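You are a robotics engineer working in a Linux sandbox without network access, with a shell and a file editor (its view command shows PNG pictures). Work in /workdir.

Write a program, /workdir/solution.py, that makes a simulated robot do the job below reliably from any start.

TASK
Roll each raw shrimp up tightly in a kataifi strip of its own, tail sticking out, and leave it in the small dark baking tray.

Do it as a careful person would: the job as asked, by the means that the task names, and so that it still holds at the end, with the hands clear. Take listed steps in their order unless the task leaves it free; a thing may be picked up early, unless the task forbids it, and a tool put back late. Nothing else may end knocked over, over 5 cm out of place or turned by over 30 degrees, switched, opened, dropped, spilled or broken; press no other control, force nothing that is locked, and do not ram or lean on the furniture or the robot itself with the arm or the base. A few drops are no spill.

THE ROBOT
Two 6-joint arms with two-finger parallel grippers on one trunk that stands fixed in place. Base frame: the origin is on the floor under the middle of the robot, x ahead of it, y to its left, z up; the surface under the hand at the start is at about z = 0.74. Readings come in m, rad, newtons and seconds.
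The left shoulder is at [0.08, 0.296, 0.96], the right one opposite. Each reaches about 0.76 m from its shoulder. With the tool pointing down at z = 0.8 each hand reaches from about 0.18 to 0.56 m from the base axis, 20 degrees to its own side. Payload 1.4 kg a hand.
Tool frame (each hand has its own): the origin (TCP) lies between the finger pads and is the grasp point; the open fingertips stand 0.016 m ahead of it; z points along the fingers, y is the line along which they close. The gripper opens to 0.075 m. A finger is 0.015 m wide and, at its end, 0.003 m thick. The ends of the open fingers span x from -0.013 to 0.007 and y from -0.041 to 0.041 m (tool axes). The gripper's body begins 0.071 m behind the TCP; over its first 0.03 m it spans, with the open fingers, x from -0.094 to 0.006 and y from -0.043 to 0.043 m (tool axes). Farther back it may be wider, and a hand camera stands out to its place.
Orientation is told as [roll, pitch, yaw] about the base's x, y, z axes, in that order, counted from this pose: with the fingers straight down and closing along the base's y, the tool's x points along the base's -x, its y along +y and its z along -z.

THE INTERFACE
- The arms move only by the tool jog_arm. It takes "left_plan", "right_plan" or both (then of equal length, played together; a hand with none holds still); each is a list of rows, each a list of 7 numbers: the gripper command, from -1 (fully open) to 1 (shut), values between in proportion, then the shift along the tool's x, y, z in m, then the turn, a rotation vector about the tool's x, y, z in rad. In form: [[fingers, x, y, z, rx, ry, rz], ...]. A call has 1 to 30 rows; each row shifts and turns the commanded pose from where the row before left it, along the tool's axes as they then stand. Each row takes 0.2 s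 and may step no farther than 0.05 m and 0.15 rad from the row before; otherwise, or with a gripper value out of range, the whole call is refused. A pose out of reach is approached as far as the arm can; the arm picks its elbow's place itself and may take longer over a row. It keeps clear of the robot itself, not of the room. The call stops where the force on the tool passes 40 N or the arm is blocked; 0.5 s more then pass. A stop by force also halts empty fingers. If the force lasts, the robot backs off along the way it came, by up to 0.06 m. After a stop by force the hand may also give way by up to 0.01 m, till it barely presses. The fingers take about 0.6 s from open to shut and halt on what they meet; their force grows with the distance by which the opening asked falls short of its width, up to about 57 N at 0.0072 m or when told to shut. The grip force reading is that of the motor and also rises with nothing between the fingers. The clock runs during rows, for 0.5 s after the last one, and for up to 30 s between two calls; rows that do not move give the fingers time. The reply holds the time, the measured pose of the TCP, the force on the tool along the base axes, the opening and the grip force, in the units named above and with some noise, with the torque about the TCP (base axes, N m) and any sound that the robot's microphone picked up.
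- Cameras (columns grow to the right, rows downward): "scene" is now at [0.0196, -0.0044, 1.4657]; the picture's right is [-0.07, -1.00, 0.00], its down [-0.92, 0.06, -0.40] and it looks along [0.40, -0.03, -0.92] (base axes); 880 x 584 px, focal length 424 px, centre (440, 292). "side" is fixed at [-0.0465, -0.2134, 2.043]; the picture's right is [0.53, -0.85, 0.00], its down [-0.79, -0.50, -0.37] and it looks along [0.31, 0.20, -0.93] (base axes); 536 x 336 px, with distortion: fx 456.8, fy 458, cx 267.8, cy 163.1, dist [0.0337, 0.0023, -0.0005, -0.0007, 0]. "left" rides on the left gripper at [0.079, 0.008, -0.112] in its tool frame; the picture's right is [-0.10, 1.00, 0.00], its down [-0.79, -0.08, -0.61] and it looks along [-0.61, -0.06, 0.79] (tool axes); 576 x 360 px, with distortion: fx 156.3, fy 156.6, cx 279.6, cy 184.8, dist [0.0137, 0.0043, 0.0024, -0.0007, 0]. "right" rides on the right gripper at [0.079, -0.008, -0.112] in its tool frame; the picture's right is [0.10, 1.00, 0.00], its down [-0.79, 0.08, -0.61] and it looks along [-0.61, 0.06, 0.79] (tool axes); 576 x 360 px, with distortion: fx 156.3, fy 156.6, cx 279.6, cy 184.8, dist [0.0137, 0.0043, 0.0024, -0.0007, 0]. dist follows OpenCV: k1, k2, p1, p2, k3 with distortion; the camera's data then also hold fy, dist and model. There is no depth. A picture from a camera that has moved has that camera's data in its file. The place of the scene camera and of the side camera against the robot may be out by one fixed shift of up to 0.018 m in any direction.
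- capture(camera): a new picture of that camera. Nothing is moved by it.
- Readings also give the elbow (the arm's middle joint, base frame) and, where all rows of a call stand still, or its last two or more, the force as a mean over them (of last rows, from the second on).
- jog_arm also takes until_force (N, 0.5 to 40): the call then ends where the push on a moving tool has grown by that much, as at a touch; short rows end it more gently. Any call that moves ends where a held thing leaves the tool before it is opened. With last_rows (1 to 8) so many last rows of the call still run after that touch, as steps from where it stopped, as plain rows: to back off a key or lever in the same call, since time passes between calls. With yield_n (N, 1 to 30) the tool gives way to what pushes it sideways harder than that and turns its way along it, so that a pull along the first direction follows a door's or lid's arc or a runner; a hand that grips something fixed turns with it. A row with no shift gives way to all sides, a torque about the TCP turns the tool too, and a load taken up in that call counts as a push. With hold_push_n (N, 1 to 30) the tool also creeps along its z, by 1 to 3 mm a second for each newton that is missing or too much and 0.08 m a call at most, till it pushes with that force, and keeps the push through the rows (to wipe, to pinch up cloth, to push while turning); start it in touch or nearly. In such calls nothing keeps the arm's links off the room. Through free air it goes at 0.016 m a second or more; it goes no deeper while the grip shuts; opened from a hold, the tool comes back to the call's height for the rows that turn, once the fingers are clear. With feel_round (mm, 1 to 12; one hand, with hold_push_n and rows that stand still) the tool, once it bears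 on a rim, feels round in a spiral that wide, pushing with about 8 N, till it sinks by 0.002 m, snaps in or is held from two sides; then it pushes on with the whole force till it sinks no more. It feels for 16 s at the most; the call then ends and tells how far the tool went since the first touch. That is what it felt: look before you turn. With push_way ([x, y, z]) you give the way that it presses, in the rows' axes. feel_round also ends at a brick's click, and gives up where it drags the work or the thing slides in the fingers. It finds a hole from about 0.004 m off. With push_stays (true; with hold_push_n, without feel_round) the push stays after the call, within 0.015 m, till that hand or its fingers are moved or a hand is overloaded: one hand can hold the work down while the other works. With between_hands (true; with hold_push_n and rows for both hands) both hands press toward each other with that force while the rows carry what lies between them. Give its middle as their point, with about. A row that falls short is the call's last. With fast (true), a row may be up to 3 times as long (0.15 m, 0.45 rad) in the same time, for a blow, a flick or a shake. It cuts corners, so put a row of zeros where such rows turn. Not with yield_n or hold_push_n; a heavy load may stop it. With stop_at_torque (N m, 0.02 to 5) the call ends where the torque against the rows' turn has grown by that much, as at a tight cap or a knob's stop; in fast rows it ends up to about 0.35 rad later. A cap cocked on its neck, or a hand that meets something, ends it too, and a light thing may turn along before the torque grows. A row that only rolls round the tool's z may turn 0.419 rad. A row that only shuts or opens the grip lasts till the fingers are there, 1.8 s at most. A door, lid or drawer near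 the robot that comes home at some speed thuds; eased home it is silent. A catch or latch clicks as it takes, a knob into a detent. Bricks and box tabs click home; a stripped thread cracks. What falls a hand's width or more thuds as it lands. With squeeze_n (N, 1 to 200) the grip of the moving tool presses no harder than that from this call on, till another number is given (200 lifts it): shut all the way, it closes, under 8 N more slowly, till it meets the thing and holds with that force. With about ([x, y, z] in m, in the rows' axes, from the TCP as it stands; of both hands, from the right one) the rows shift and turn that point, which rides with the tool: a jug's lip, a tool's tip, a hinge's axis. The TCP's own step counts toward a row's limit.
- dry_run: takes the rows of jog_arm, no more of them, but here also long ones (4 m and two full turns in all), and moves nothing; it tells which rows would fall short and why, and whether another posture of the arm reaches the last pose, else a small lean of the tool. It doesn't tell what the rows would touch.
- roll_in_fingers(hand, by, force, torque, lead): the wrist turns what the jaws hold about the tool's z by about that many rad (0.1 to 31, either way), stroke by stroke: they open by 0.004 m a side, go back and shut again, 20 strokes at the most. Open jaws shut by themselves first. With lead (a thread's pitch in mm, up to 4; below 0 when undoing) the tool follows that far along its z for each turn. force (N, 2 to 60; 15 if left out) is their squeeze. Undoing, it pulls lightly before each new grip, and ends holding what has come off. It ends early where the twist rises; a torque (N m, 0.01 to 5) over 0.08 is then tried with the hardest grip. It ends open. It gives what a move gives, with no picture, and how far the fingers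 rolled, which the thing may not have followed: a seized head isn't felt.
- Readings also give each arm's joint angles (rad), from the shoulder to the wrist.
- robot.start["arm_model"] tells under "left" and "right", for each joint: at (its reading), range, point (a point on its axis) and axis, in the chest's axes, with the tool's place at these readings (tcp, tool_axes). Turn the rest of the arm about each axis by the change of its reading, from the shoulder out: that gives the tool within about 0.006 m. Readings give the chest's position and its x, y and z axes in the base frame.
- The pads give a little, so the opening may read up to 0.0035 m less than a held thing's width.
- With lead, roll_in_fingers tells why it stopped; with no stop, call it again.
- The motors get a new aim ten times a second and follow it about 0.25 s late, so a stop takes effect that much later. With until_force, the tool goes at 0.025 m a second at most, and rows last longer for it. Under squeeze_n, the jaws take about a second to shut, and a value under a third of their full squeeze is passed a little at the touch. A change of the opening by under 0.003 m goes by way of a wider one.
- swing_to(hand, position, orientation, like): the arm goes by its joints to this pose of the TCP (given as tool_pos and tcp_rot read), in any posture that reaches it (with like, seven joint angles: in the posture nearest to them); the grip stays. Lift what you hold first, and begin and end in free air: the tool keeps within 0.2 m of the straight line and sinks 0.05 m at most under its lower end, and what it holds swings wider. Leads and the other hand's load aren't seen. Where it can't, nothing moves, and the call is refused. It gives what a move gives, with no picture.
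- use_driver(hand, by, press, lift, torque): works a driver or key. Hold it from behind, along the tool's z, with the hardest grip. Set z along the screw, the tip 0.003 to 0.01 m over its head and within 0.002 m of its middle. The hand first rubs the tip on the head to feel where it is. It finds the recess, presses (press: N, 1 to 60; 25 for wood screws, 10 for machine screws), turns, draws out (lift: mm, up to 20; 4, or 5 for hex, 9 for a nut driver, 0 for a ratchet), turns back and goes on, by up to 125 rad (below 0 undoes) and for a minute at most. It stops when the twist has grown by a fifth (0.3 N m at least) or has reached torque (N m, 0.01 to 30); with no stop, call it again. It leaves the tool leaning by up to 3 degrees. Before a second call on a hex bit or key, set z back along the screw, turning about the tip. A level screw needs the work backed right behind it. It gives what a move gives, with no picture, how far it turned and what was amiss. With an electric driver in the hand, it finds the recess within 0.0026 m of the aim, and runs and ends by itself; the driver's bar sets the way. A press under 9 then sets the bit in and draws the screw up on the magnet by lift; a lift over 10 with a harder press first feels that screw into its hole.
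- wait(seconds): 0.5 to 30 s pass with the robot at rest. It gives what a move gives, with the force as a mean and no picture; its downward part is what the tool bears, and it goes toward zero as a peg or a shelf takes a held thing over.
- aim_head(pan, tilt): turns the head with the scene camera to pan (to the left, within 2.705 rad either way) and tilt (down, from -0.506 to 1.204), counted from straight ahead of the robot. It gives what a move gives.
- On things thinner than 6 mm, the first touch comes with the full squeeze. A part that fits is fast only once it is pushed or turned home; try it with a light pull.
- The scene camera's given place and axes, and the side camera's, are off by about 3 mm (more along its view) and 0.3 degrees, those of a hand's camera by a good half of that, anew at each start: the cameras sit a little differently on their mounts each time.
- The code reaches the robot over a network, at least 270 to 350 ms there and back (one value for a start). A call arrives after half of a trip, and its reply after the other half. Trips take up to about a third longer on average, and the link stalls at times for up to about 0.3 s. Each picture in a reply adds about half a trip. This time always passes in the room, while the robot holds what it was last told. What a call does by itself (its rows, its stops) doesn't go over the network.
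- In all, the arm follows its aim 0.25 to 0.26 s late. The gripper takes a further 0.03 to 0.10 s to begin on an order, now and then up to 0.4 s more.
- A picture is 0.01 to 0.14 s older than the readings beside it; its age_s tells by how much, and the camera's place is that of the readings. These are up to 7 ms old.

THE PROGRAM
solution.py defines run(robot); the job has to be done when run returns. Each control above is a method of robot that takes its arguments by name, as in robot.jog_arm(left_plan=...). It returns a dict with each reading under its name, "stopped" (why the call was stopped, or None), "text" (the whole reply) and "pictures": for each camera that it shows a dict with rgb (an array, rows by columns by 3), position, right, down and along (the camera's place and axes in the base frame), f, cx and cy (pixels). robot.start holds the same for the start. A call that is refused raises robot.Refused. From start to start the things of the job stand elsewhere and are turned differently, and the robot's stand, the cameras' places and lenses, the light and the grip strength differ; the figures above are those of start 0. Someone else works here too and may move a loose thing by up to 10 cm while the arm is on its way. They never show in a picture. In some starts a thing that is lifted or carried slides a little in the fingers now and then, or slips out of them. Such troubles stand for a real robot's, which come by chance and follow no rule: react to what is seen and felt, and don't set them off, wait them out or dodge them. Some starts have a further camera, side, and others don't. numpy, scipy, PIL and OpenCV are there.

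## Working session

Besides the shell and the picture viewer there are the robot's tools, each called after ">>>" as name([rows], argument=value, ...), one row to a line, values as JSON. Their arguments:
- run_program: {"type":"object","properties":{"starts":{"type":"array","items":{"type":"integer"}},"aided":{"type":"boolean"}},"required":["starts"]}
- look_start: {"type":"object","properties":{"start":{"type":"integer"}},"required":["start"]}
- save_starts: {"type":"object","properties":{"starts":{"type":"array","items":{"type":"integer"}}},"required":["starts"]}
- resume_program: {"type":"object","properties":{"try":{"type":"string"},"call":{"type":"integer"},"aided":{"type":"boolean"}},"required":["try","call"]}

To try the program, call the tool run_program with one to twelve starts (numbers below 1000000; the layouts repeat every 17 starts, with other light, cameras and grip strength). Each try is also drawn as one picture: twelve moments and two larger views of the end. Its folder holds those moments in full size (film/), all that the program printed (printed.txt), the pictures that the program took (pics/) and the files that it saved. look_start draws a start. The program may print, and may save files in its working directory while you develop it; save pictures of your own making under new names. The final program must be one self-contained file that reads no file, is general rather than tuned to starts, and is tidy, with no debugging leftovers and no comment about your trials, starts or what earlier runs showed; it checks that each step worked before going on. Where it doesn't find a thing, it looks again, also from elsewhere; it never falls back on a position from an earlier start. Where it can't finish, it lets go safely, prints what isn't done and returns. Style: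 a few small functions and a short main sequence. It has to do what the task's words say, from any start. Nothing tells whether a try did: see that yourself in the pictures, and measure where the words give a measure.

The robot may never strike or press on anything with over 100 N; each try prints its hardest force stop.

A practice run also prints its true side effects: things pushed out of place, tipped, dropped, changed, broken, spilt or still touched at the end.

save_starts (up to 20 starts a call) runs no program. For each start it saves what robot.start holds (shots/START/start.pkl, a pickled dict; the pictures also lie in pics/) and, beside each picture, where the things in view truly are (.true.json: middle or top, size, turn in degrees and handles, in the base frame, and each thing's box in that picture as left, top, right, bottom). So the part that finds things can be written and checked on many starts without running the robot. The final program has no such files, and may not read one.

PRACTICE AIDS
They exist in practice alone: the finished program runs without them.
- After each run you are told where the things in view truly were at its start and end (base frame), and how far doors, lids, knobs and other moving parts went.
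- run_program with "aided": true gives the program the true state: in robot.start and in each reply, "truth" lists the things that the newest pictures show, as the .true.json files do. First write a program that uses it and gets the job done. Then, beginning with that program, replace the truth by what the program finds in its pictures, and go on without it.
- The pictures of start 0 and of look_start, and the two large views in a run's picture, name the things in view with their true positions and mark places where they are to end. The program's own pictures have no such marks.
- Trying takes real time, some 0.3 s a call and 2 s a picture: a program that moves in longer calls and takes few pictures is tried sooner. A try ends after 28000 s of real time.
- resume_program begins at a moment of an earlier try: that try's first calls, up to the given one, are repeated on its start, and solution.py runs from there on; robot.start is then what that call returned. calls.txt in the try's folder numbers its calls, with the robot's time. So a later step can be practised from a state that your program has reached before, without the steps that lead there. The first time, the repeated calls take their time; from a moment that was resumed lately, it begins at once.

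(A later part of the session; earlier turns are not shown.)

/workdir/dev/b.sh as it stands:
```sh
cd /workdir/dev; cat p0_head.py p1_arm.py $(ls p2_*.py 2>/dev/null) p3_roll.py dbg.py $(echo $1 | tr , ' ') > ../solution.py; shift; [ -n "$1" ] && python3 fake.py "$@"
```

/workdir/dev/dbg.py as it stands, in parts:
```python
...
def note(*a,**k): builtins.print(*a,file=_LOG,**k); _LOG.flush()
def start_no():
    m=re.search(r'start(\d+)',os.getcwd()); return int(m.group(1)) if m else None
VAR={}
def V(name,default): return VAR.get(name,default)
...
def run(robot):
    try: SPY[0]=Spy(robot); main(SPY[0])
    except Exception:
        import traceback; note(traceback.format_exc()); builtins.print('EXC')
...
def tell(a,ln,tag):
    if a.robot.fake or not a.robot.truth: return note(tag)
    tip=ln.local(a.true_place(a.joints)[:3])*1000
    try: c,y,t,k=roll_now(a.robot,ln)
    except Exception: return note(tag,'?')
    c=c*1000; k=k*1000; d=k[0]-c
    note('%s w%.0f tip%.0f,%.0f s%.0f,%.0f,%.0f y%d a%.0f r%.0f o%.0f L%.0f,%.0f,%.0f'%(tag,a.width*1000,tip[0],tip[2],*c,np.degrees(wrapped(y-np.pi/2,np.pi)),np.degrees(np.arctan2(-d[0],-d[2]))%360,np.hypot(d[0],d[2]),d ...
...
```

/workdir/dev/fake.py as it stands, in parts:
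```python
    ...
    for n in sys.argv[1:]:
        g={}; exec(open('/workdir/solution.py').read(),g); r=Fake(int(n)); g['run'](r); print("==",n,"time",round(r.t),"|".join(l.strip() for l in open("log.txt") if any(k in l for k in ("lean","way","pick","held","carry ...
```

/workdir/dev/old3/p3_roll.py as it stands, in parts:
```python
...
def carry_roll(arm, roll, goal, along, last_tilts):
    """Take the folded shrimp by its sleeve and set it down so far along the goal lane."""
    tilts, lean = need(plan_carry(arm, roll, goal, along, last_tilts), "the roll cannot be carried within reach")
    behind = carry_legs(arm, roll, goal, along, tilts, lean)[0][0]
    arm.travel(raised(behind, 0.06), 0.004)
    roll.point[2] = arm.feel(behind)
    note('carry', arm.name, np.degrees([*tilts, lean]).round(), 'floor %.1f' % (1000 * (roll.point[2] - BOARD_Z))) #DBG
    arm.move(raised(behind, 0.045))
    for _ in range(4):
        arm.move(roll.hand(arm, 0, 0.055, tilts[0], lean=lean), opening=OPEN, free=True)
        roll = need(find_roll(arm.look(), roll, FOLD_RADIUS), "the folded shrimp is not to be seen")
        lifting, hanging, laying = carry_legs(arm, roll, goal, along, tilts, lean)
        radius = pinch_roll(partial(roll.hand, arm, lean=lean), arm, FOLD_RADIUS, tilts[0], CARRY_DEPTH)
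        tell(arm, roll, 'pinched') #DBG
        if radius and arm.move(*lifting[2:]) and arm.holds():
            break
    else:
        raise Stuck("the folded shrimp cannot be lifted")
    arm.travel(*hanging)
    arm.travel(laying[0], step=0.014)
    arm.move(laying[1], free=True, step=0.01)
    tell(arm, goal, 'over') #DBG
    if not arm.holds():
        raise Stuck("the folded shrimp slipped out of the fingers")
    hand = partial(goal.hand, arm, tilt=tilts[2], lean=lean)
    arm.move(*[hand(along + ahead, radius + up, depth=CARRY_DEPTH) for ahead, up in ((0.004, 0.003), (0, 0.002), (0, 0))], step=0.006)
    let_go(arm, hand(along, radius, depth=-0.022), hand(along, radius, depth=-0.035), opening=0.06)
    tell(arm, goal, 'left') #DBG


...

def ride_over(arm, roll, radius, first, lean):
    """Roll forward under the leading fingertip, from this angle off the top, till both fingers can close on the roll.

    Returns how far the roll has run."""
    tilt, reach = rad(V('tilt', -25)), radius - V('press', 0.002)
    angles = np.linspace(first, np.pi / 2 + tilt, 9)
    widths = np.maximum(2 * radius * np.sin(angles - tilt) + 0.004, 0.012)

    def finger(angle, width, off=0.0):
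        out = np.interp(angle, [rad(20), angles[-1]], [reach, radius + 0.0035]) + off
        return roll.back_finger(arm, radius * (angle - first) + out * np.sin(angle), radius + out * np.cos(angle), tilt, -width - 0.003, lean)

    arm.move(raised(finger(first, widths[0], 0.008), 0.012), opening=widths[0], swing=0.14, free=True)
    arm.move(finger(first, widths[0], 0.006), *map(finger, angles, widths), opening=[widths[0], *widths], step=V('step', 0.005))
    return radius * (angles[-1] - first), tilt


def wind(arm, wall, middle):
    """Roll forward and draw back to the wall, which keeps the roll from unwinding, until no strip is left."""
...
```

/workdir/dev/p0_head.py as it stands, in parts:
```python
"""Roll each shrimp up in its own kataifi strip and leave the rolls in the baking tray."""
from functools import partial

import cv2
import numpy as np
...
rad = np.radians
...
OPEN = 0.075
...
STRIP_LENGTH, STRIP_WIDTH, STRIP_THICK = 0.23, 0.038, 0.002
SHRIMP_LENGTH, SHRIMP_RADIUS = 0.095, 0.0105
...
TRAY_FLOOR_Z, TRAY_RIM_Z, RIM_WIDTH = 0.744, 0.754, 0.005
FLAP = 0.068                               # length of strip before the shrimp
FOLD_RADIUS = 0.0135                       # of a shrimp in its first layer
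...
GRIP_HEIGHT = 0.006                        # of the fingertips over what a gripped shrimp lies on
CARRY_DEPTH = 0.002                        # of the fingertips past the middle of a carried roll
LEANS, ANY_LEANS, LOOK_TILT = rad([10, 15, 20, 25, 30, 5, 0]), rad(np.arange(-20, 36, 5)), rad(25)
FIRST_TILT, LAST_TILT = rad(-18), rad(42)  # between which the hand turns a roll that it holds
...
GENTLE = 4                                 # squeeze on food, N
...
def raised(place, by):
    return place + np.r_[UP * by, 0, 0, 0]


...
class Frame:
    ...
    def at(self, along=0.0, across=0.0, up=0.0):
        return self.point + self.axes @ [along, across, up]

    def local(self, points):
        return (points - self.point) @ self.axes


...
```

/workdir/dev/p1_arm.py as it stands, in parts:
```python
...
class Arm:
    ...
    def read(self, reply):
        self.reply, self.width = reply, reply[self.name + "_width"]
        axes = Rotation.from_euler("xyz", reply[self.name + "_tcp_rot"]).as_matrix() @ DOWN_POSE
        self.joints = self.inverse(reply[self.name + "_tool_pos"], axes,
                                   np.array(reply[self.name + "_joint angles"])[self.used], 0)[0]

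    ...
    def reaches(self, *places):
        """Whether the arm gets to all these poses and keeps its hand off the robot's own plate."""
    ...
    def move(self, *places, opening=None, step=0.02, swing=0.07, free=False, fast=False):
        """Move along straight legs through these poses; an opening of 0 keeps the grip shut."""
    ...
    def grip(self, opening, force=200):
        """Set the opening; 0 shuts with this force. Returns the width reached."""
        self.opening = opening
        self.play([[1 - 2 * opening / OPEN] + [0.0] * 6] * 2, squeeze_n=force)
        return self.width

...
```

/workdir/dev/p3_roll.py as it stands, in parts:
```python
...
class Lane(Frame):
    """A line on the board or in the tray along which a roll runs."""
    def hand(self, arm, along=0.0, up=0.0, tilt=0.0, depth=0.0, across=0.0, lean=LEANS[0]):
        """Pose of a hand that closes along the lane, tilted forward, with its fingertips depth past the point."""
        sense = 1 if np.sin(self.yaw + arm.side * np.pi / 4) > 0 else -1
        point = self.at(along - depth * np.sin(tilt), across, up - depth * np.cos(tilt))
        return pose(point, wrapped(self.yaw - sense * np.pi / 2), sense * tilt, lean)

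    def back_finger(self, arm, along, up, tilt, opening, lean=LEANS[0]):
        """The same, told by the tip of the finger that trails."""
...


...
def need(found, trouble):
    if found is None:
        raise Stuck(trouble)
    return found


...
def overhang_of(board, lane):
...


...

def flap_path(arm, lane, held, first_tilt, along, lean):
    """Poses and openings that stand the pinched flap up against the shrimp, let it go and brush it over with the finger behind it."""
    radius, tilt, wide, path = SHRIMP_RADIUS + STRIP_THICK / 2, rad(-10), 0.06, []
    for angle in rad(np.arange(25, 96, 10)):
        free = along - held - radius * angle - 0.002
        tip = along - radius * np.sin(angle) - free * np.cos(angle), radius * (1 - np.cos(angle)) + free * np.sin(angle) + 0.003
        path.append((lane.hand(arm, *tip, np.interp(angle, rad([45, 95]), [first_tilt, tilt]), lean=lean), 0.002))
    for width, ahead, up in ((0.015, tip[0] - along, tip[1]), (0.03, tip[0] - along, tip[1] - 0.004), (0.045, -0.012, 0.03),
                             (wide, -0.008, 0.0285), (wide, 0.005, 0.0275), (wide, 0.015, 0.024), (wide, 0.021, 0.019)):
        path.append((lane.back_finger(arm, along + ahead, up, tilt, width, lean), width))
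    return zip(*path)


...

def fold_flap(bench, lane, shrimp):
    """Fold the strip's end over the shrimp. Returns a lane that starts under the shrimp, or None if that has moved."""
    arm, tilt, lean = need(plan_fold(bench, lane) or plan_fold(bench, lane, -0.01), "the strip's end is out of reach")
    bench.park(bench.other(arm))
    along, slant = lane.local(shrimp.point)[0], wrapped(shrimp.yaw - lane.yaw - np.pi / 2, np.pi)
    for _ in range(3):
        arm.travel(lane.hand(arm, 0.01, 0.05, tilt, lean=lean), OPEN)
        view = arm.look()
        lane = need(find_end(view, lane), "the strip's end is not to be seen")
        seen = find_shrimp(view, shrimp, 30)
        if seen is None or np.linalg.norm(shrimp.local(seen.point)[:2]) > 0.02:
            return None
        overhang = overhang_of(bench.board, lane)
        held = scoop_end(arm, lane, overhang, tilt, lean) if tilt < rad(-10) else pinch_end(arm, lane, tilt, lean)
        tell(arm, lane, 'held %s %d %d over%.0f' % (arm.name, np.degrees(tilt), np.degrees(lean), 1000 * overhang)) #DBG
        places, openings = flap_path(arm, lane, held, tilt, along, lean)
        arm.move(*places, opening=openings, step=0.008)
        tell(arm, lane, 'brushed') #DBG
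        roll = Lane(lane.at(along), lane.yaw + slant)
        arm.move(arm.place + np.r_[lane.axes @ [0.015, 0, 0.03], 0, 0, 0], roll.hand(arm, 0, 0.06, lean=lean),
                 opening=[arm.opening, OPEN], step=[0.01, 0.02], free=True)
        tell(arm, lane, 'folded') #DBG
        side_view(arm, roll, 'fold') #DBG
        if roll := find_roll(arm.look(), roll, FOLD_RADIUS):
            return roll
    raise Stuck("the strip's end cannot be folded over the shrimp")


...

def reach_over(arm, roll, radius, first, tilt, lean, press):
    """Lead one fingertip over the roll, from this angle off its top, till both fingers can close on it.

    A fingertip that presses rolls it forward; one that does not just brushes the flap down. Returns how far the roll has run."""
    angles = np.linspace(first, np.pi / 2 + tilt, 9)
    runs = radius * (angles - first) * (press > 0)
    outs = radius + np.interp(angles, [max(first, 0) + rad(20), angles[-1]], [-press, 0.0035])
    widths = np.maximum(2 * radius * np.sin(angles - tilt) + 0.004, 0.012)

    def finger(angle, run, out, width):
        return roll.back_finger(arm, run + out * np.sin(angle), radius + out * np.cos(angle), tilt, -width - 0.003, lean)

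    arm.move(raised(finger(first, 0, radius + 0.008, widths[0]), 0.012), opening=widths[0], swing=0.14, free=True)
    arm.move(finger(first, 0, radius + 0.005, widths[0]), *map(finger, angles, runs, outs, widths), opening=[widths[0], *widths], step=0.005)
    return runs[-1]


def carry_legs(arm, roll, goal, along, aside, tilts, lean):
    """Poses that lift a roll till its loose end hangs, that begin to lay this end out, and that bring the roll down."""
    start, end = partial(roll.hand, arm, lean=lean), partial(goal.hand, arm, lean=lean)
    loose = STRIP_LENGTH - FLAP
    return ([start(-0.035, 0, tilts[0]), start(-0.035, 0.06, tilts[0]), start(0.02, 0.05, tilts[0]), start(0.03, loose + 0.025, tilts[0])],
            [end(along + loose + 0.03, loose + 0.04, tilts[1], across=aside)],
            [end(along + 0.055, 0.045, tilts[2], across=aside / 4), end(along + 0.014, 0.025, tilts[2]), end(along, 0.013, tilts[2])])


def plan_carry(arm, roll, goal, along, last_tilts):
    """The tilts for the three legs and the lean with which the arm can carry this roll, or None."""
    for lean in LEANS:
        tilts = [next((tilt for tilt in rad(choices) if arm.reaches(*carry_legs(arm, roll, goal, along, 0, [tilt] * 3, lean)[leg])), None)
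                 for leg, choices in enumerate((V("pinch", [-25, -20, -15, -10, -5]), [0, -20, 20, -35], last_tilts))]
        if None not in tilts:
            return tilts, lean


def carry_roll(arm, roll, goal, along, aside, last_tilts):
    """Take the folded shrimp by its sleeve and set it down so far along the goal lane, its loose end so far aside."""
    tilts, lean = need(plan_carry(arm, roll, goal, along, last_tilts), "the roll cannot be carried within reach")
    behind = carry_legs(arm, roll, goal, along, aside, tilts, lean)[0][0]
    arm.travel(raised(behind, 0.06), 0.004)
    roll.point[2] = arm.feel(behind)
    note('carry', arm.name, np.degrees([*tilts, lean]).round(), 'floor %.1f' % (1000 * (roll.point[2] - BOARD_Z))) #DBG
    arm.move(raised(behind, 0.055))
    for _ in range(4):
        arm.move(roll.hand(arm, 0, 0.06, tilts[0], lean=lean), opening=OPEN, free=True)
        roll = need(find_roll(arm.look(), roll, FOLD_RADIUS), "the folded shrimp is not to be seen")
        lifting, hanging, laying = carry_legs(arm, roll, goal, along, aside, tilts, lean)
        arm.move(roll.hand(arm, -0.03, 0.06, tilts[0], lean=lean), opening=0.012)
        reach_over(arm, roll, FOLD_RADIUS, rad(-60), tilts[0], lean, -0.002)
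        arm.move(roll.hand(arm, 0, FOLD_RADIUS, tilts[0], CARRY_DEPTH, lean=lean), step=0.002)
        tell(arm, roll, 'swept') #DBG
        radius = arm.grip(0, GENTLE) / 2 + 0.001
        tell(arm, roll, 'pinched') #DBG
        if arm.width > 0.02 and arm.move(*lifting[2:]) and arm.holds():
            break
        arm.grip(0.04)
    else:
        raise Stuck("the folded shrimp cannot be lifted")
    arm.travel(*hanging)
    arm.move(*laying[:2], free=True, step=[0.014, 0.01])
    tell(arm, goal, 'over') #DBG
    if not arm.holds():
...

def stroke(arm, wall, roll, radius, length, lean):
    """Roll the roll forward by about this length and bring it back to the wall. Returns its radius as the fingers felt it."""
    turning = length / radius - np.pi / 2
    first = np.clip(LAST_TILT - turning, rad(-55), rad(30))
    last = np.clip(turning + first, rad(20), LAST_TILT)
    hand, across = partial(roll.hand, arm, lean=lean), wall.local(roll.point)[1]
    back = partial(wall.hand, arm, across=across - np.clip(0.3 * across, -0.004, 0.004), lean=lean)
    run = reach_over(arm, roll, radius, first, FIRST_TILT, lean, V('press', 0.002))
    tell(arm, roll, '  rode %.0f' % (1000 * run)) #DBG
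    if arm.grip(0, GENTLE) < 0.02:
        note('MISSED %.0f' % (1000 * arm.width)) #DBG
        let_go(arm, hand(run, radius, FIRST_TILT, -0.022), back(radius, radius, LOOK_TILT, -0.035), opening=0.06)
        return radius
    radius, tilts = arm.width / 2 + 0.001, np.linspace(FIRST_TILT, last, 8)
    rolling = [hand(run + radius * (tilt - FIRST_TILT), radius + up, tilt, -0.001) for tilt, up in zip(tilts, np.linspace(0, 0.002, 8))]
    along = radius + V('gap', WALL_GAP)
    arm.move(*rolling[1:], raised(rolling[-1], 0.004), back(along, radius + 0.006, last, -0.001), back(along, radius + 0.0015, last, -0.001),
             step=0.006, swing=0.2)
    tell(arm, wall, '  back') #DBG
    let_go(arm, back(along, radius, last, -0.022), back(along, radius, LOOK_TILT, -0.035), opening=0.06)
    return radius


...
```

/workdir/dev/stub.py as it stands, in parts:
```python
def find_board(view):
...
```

View /workdir/v/a.png

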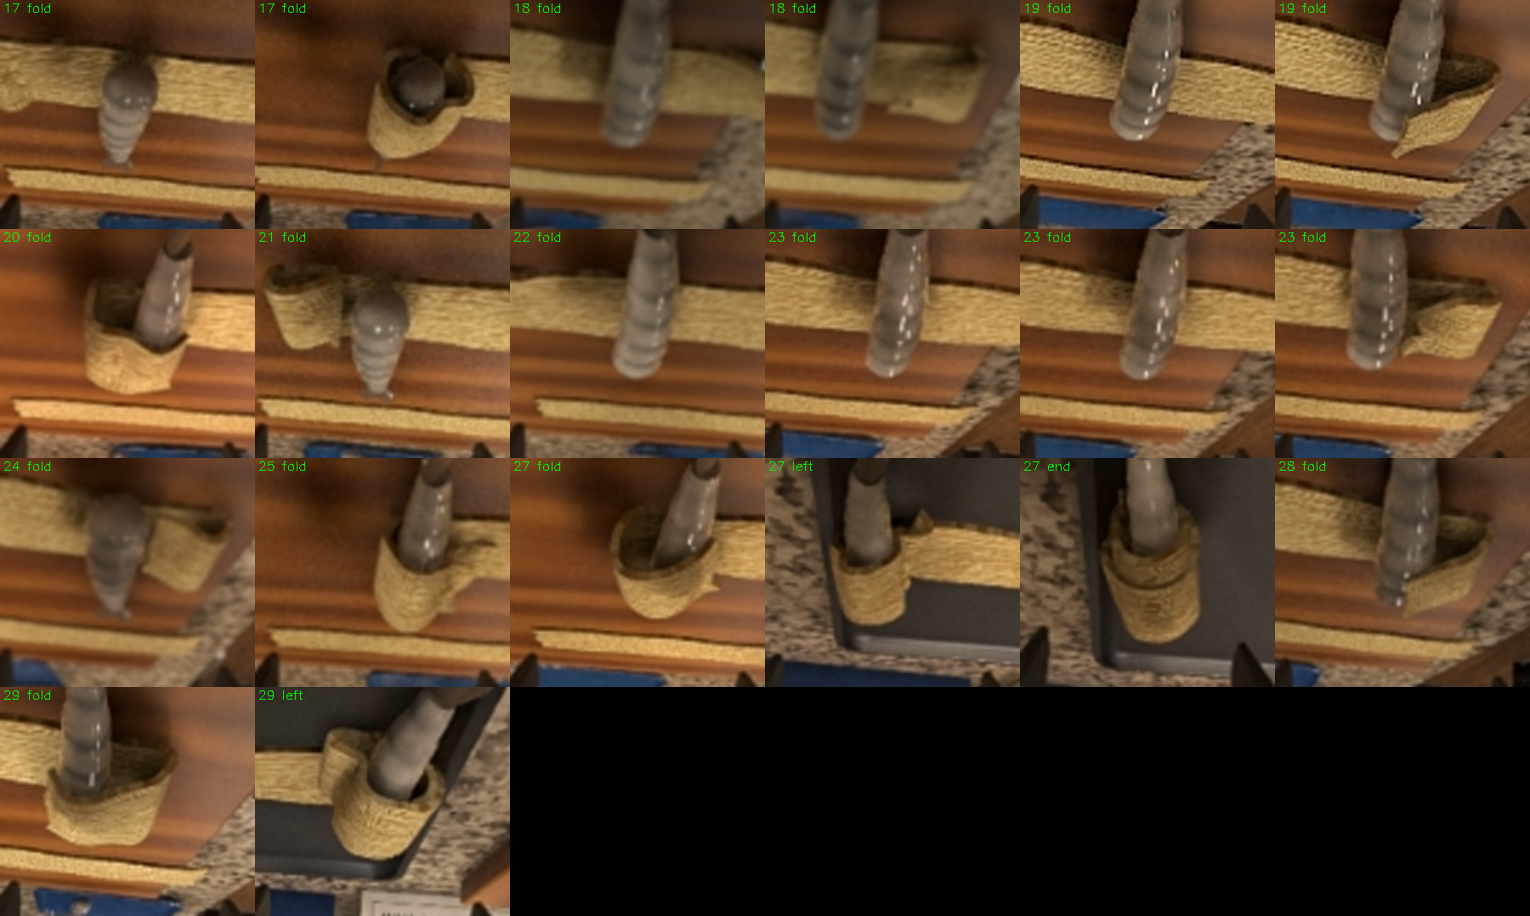

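```bash
cd /workdir/dev; python3 - <<'E'
s=open('p3_roll.py').read()
a=s.index('def flap_path'); b=s.index('def fold_flap')
s=s[:a]+'''def flap_path(arm, lane, held, tilts, along, lean, slant=0.0):
    """Poses that carry the pinched end up and over the shrimp, which lies this far along the strip, and at this slant."""
    radius, path = SHRIMP_RADIUS + STRIP_THICK / 2, []
    for angle in rad(np.arange(25, V('wrap', 206), 10)):
        free = along - held - radius * angle - 0.002
        ahead = along - radius * np.sin(angle) - free * np.cos(angle)
        path.append(lane.hand(arm, ahead, radius * (1 - np.cos(angle)) + free * np.sin(angle) + 0.003,
                              np.interp(angle, rad([45, 175]), tilts), 0, slant * (ahead - held), lean))
    return path


def plan_fold(bench, lane, margin=0.0):
    """The arm, first and last tilt, and lean with which the strip's end can be taken and folded over, or None."""
    arms = (bench.right, bench.left) if bench.board.local(lane.point)[1] < 0 else (bench.left, bench.right)
    for first in rad([-40, -35, -30] if overhang_of(bench.board, lane) > 0.008 else [-5]):
        for lean, arm in product(np.sort(LEANS)[1:], arms):
            if arm.reaches(lane.hand(arm, 0.005 - margin, 0, first, lean=lean), lane.hand(arm, 0.01, 0.05, first, lean=lean)):
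                for last in rad(np.arange(V('foldtilt', 40), -11, -10)):
                    if arm.reaches(*flap_path(arm, lane, 0.01, (first, last), FLAP, lean)[::-3]):
                        return arm, (first, last), lean


'''+s[b:]
s=s.replace("arm, tilt, lean = need(plan_fold","arm, (tilt, last), lean = need(plan_fold")
a=s.index("        places, openings = flap_path"); b=s.index("        tell(arm, lane, 'folded')")
s=s[:a]+'''        arm.move(*flap_path(arm, lane, held, (tilt, last), along, lean, slant), step=0.008, swing=0.1)
        tell(arm, lane, 'wrapped %d' % np.degrees(last)) #DBG
        arm.grip(0.012)
        roll = Lane(lane.at(along), lane.yaw + slant)
        arm.move(arm.place + np.r_[lane.axes @ [0.01 + 0.02 * np.sin(last), 0, 0.022], 0, 0, 0], roll.hand(arm, 0, 0.06, lean=lean),
                 opening=[0.012, OPEN], step=[0.008, 0.02], swing=0.12, free=True)
'''+s[b:]
a=s.index('def reach_over'); b=s.index('def carry_legs')
s=s[:a]+'''def pinch_sleeve(hand, arm, tilt):
    """Push the slack out of the fold from behind, then close on the shrimp in it. Returns the roll's radius, or None."""
    def finger(along, up, opening):
        return hand(along + opening / 2 * np.cos(tilt), up - opening / 2 * np.sin(tilt), tilt)

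    low = max(FOLD_RADIUS - V('depth', CARRY_DEPTH) + FOLD_RADIUS * np.sin(tilt), 0.005)
    arm.move(finger(-0.024, 0.045, 0.056), opening=0.056, free=True)
    arm.move(finger(-0.024, low + 0.006, 0.056), finger(-0.022, low, 0.056), finger(-0.011, low, 0.048), finger(-0.011, low, 0.033),
             opening=[0.056, 0.056, 0.048, 0.033], step=[0.008, 0.003, 0.003, 0.003])
    return arm.width / 2 + 0.001 if arm.grip(0, GENTLE) > 0.02 else None


'''+s[b:]
a=s.index("        arm.move(roll.hand(arm, -0.03, 0.06"); b=s.index("        tell(arm, roll, 'pinched')")
s=s[:a]+'''        radius = pinch_sleeve(partial(roll.hand, arm, lean=lean), arm, tilts[0])
'''+s[b:]
s=s.replace("if arm.width > 0.02 and arm.move(*lifting[2:])","if radius and arm.move(*lifting[2:])")
s=s.replace("    arm.move(raised(behind, 0.055))\n","    arm.move(raised(behind, 0.045))\n")
s=s.replace("def stroke(",'''def ride_over(arm, roll, radius, first, lean):
    """Roll forward under the leading fingertip, from this angle off the top, till both fingers can close on the roll.

    Returns how far the roll has run."""
    angles = np.linspace(first, np.pi / 2 + FIRST_TILT, 9)
    runs = radius * (angles - first)
    outs = radius + np.interp(angles, [max(first, 0) + rad(20), angles[-1]], [-V('press', 0.002), 0.0035])
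    widths = np.maximum(2 * radius * np.sin(angles - FIRST_TILT) + 0.004, 0.012)

    def finger(angle, run, out, width):
        return roll.back_finger(arm, run + out * np.sin(angle), radius + out * np.cos(angle), FIRST_TILT, -width - 0.003, lean)

    arm.move(raised(finger(first, 0, radius + 0.006, widths[0]), 0.012), opening=widths[0], swing=0.14, free=True)
    arm.move(finger(first, 0, radius + 0.004, widths[0]), *map(finger, angles, runs, outs, widths), opening=[widths[0], *widths], step=0.005)
    return runs[-1]


def stroke(''')
s=s.replace("reach_over(arm, roll, radius, first, FIRST_TILT, lean, V('press', 0.002))","ride_over(arm, roll, radius, first, lean)")
s=s.replace('V("pinch", [-25, -20, -15, -10, -5])','V("pinch", [-15, -10, -5])')
open('p3_roll.py','w').write(s)
s=open('p0_head.py').read()
s=s.replace("CARRY_DEPTH = 0.002","CARRY_DEPTH = 0.005").replace("FLAP = 0.068","FLAP = 0.070").replace("from functools import partial\n","from functools import partial\nfrom itertools import product\n")
open('p0_head.py','w').write(s)
E
sed -i 's/"pick","held"/"wrapped","held"/; s/"lean","way"/"way"/' fake.py; sh b.sh stub.py 0 1 2 3 4 5 6 7 8 9 10 11 12 13 14 15 16 2>&1 | cut -c1-330 | sed 's/over-\?[0-9]*//g'
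```

```text
== 0 time 310 way -1 t48|held R -5 5 |wrapped 40|c R [-5 0 42 10]|held L -5 5 |wrapped 40|c L [-10 -20 -10 10]|c R [-5 0 42 15]  
== 1 time 344 way 1 t50|held R -40 5 |wrapped 10|c R [-15  0 42 10]|held L -40 5 |wrapped 10|c L [-15  0  5 10]|c R [-15 -20 42 10]  
== 2 time 337 way 1 t48|held R -40 5 |wrapped 20|c R [-15  0 42 10]|held L -40 5 |wrapped -10|c L [-15 20 20 10]|c R [-15  0 42 10]  
== 3 time 318 way -1 t51|held R -5 5 |wrapped 40|c R [-10  0 42 10]|held L -5 5 |wrapped 40|c L [-10 -20 -10 10]|c R [-5 0 42 15]  
== 4 time 316 way -1 t49|held R -5 5 |wrapped 40|c R [-10  0 42 10]|held L -5 5 |wrapped 40|c L [ -5 -20 -10 10]|c R [-5 0 42 10]  
== 5 time 337 way -1 t51|held R -5 5 |wrapped 40|c R [-10  0 42 10]|held L -5 20 |wrapped 40|c L [ -5 -20 -10 20]|c R [-5 0 42 10]  
== 6 time 353 way 1 t47|held L -40 25 |wrapped 10|c R [-15  0 42 10]|held R -35 20 |wrapped 29|c L [-15  0  5 10]|c R [-15  0 42 10]  
== 7 time 337 way 1 t49|held R -40 5 |wrapped 20|c R [-15  0 42 10]|held L -40 5 |wrapped 10|c L [-15  0  5 10]|c R [-15  0 42 10]  
== 8 time 335 way -1 t48|held R -5 5 |wrapped 40|c R [-5 0 42 10]|held L -5 14 |wrapped 40|c L [ -5 -35 -10 15]|c R [-15  0 42 10]  
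== 9 time 341 way -1 t49|held R -5 5 |wrapped 40|c R [-5 0 42 10]|held L -5 14 |wrapped 40|c L [ -5 -35 -10 15]|c R [-15  0 42 10]  
== 10 time 338 way -1 t51|held R -5 5 |wrapped 40|c R [-10  0 42 10]|held L -5 5 |wrapped 40|c L [-10 -35 -10 10]|c R [-15  0 42 10]  
== 11 time 351 way 1 t50|held R -40 5 |wrapped 20|c R [-15  0 42 10]|held R -40 5 |wrapped 10|c L [-15  0  5 10]|c R [-15  0 42 10]  
== 12 time 314 way 1 t47|held R -40 5 |wrapped 10|c R [-15  0 42 10]|held L -40 5 |wrapped 20|c L [-15  0 -10 10]|c R [-15  0 42 15]  
== 13 time 302 way -1 t47|held L -5 5 |wrapped 40|c R [-5 0 42 20]|held L -5 5 |wrapped 40|c L [ -5 -20 -10 10]|c R [-5 0 42 25]  
== 14 time 321 way -1 t51|held R -5 5 |wrapped 40|c R [-10  0 42 10]|held L -5 5 |wrapped 40|c L [-10 -35 -10 10]|c R [-10  0 42 10]  
== 15 time 323 way 1 t48|held R -40 5 |wrapped 20|c R [-15  0 42 10]|held L -40 5 |wrapped 20|c L [-15  0 -10 10]|c R [-15 -35 42 10]  
== 16 time 317 way -1 t48|held R -5 5 |wrapped 40|c R [-15  0 42 10]|held L -5 5 |wrapped 40|c L [-10 -35 -10 10]|c R [-5 0 42 10]  
```

```bash
cd /workdir/dev; cat > v3.py <<'E'
_i=[0,4,5,8,10,3,1,2,6,7,11,12].index((start_no() or 0)%17) if start_no() is not None else 0; VAR.update(rolls=(0,),flap=[0.066,0.072][_i%2],wrap=[206,186,216][_i%3],cycles=9,views=1); note(VAR)
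E
sh b.sh v3.py
```

```text
(no output)
```

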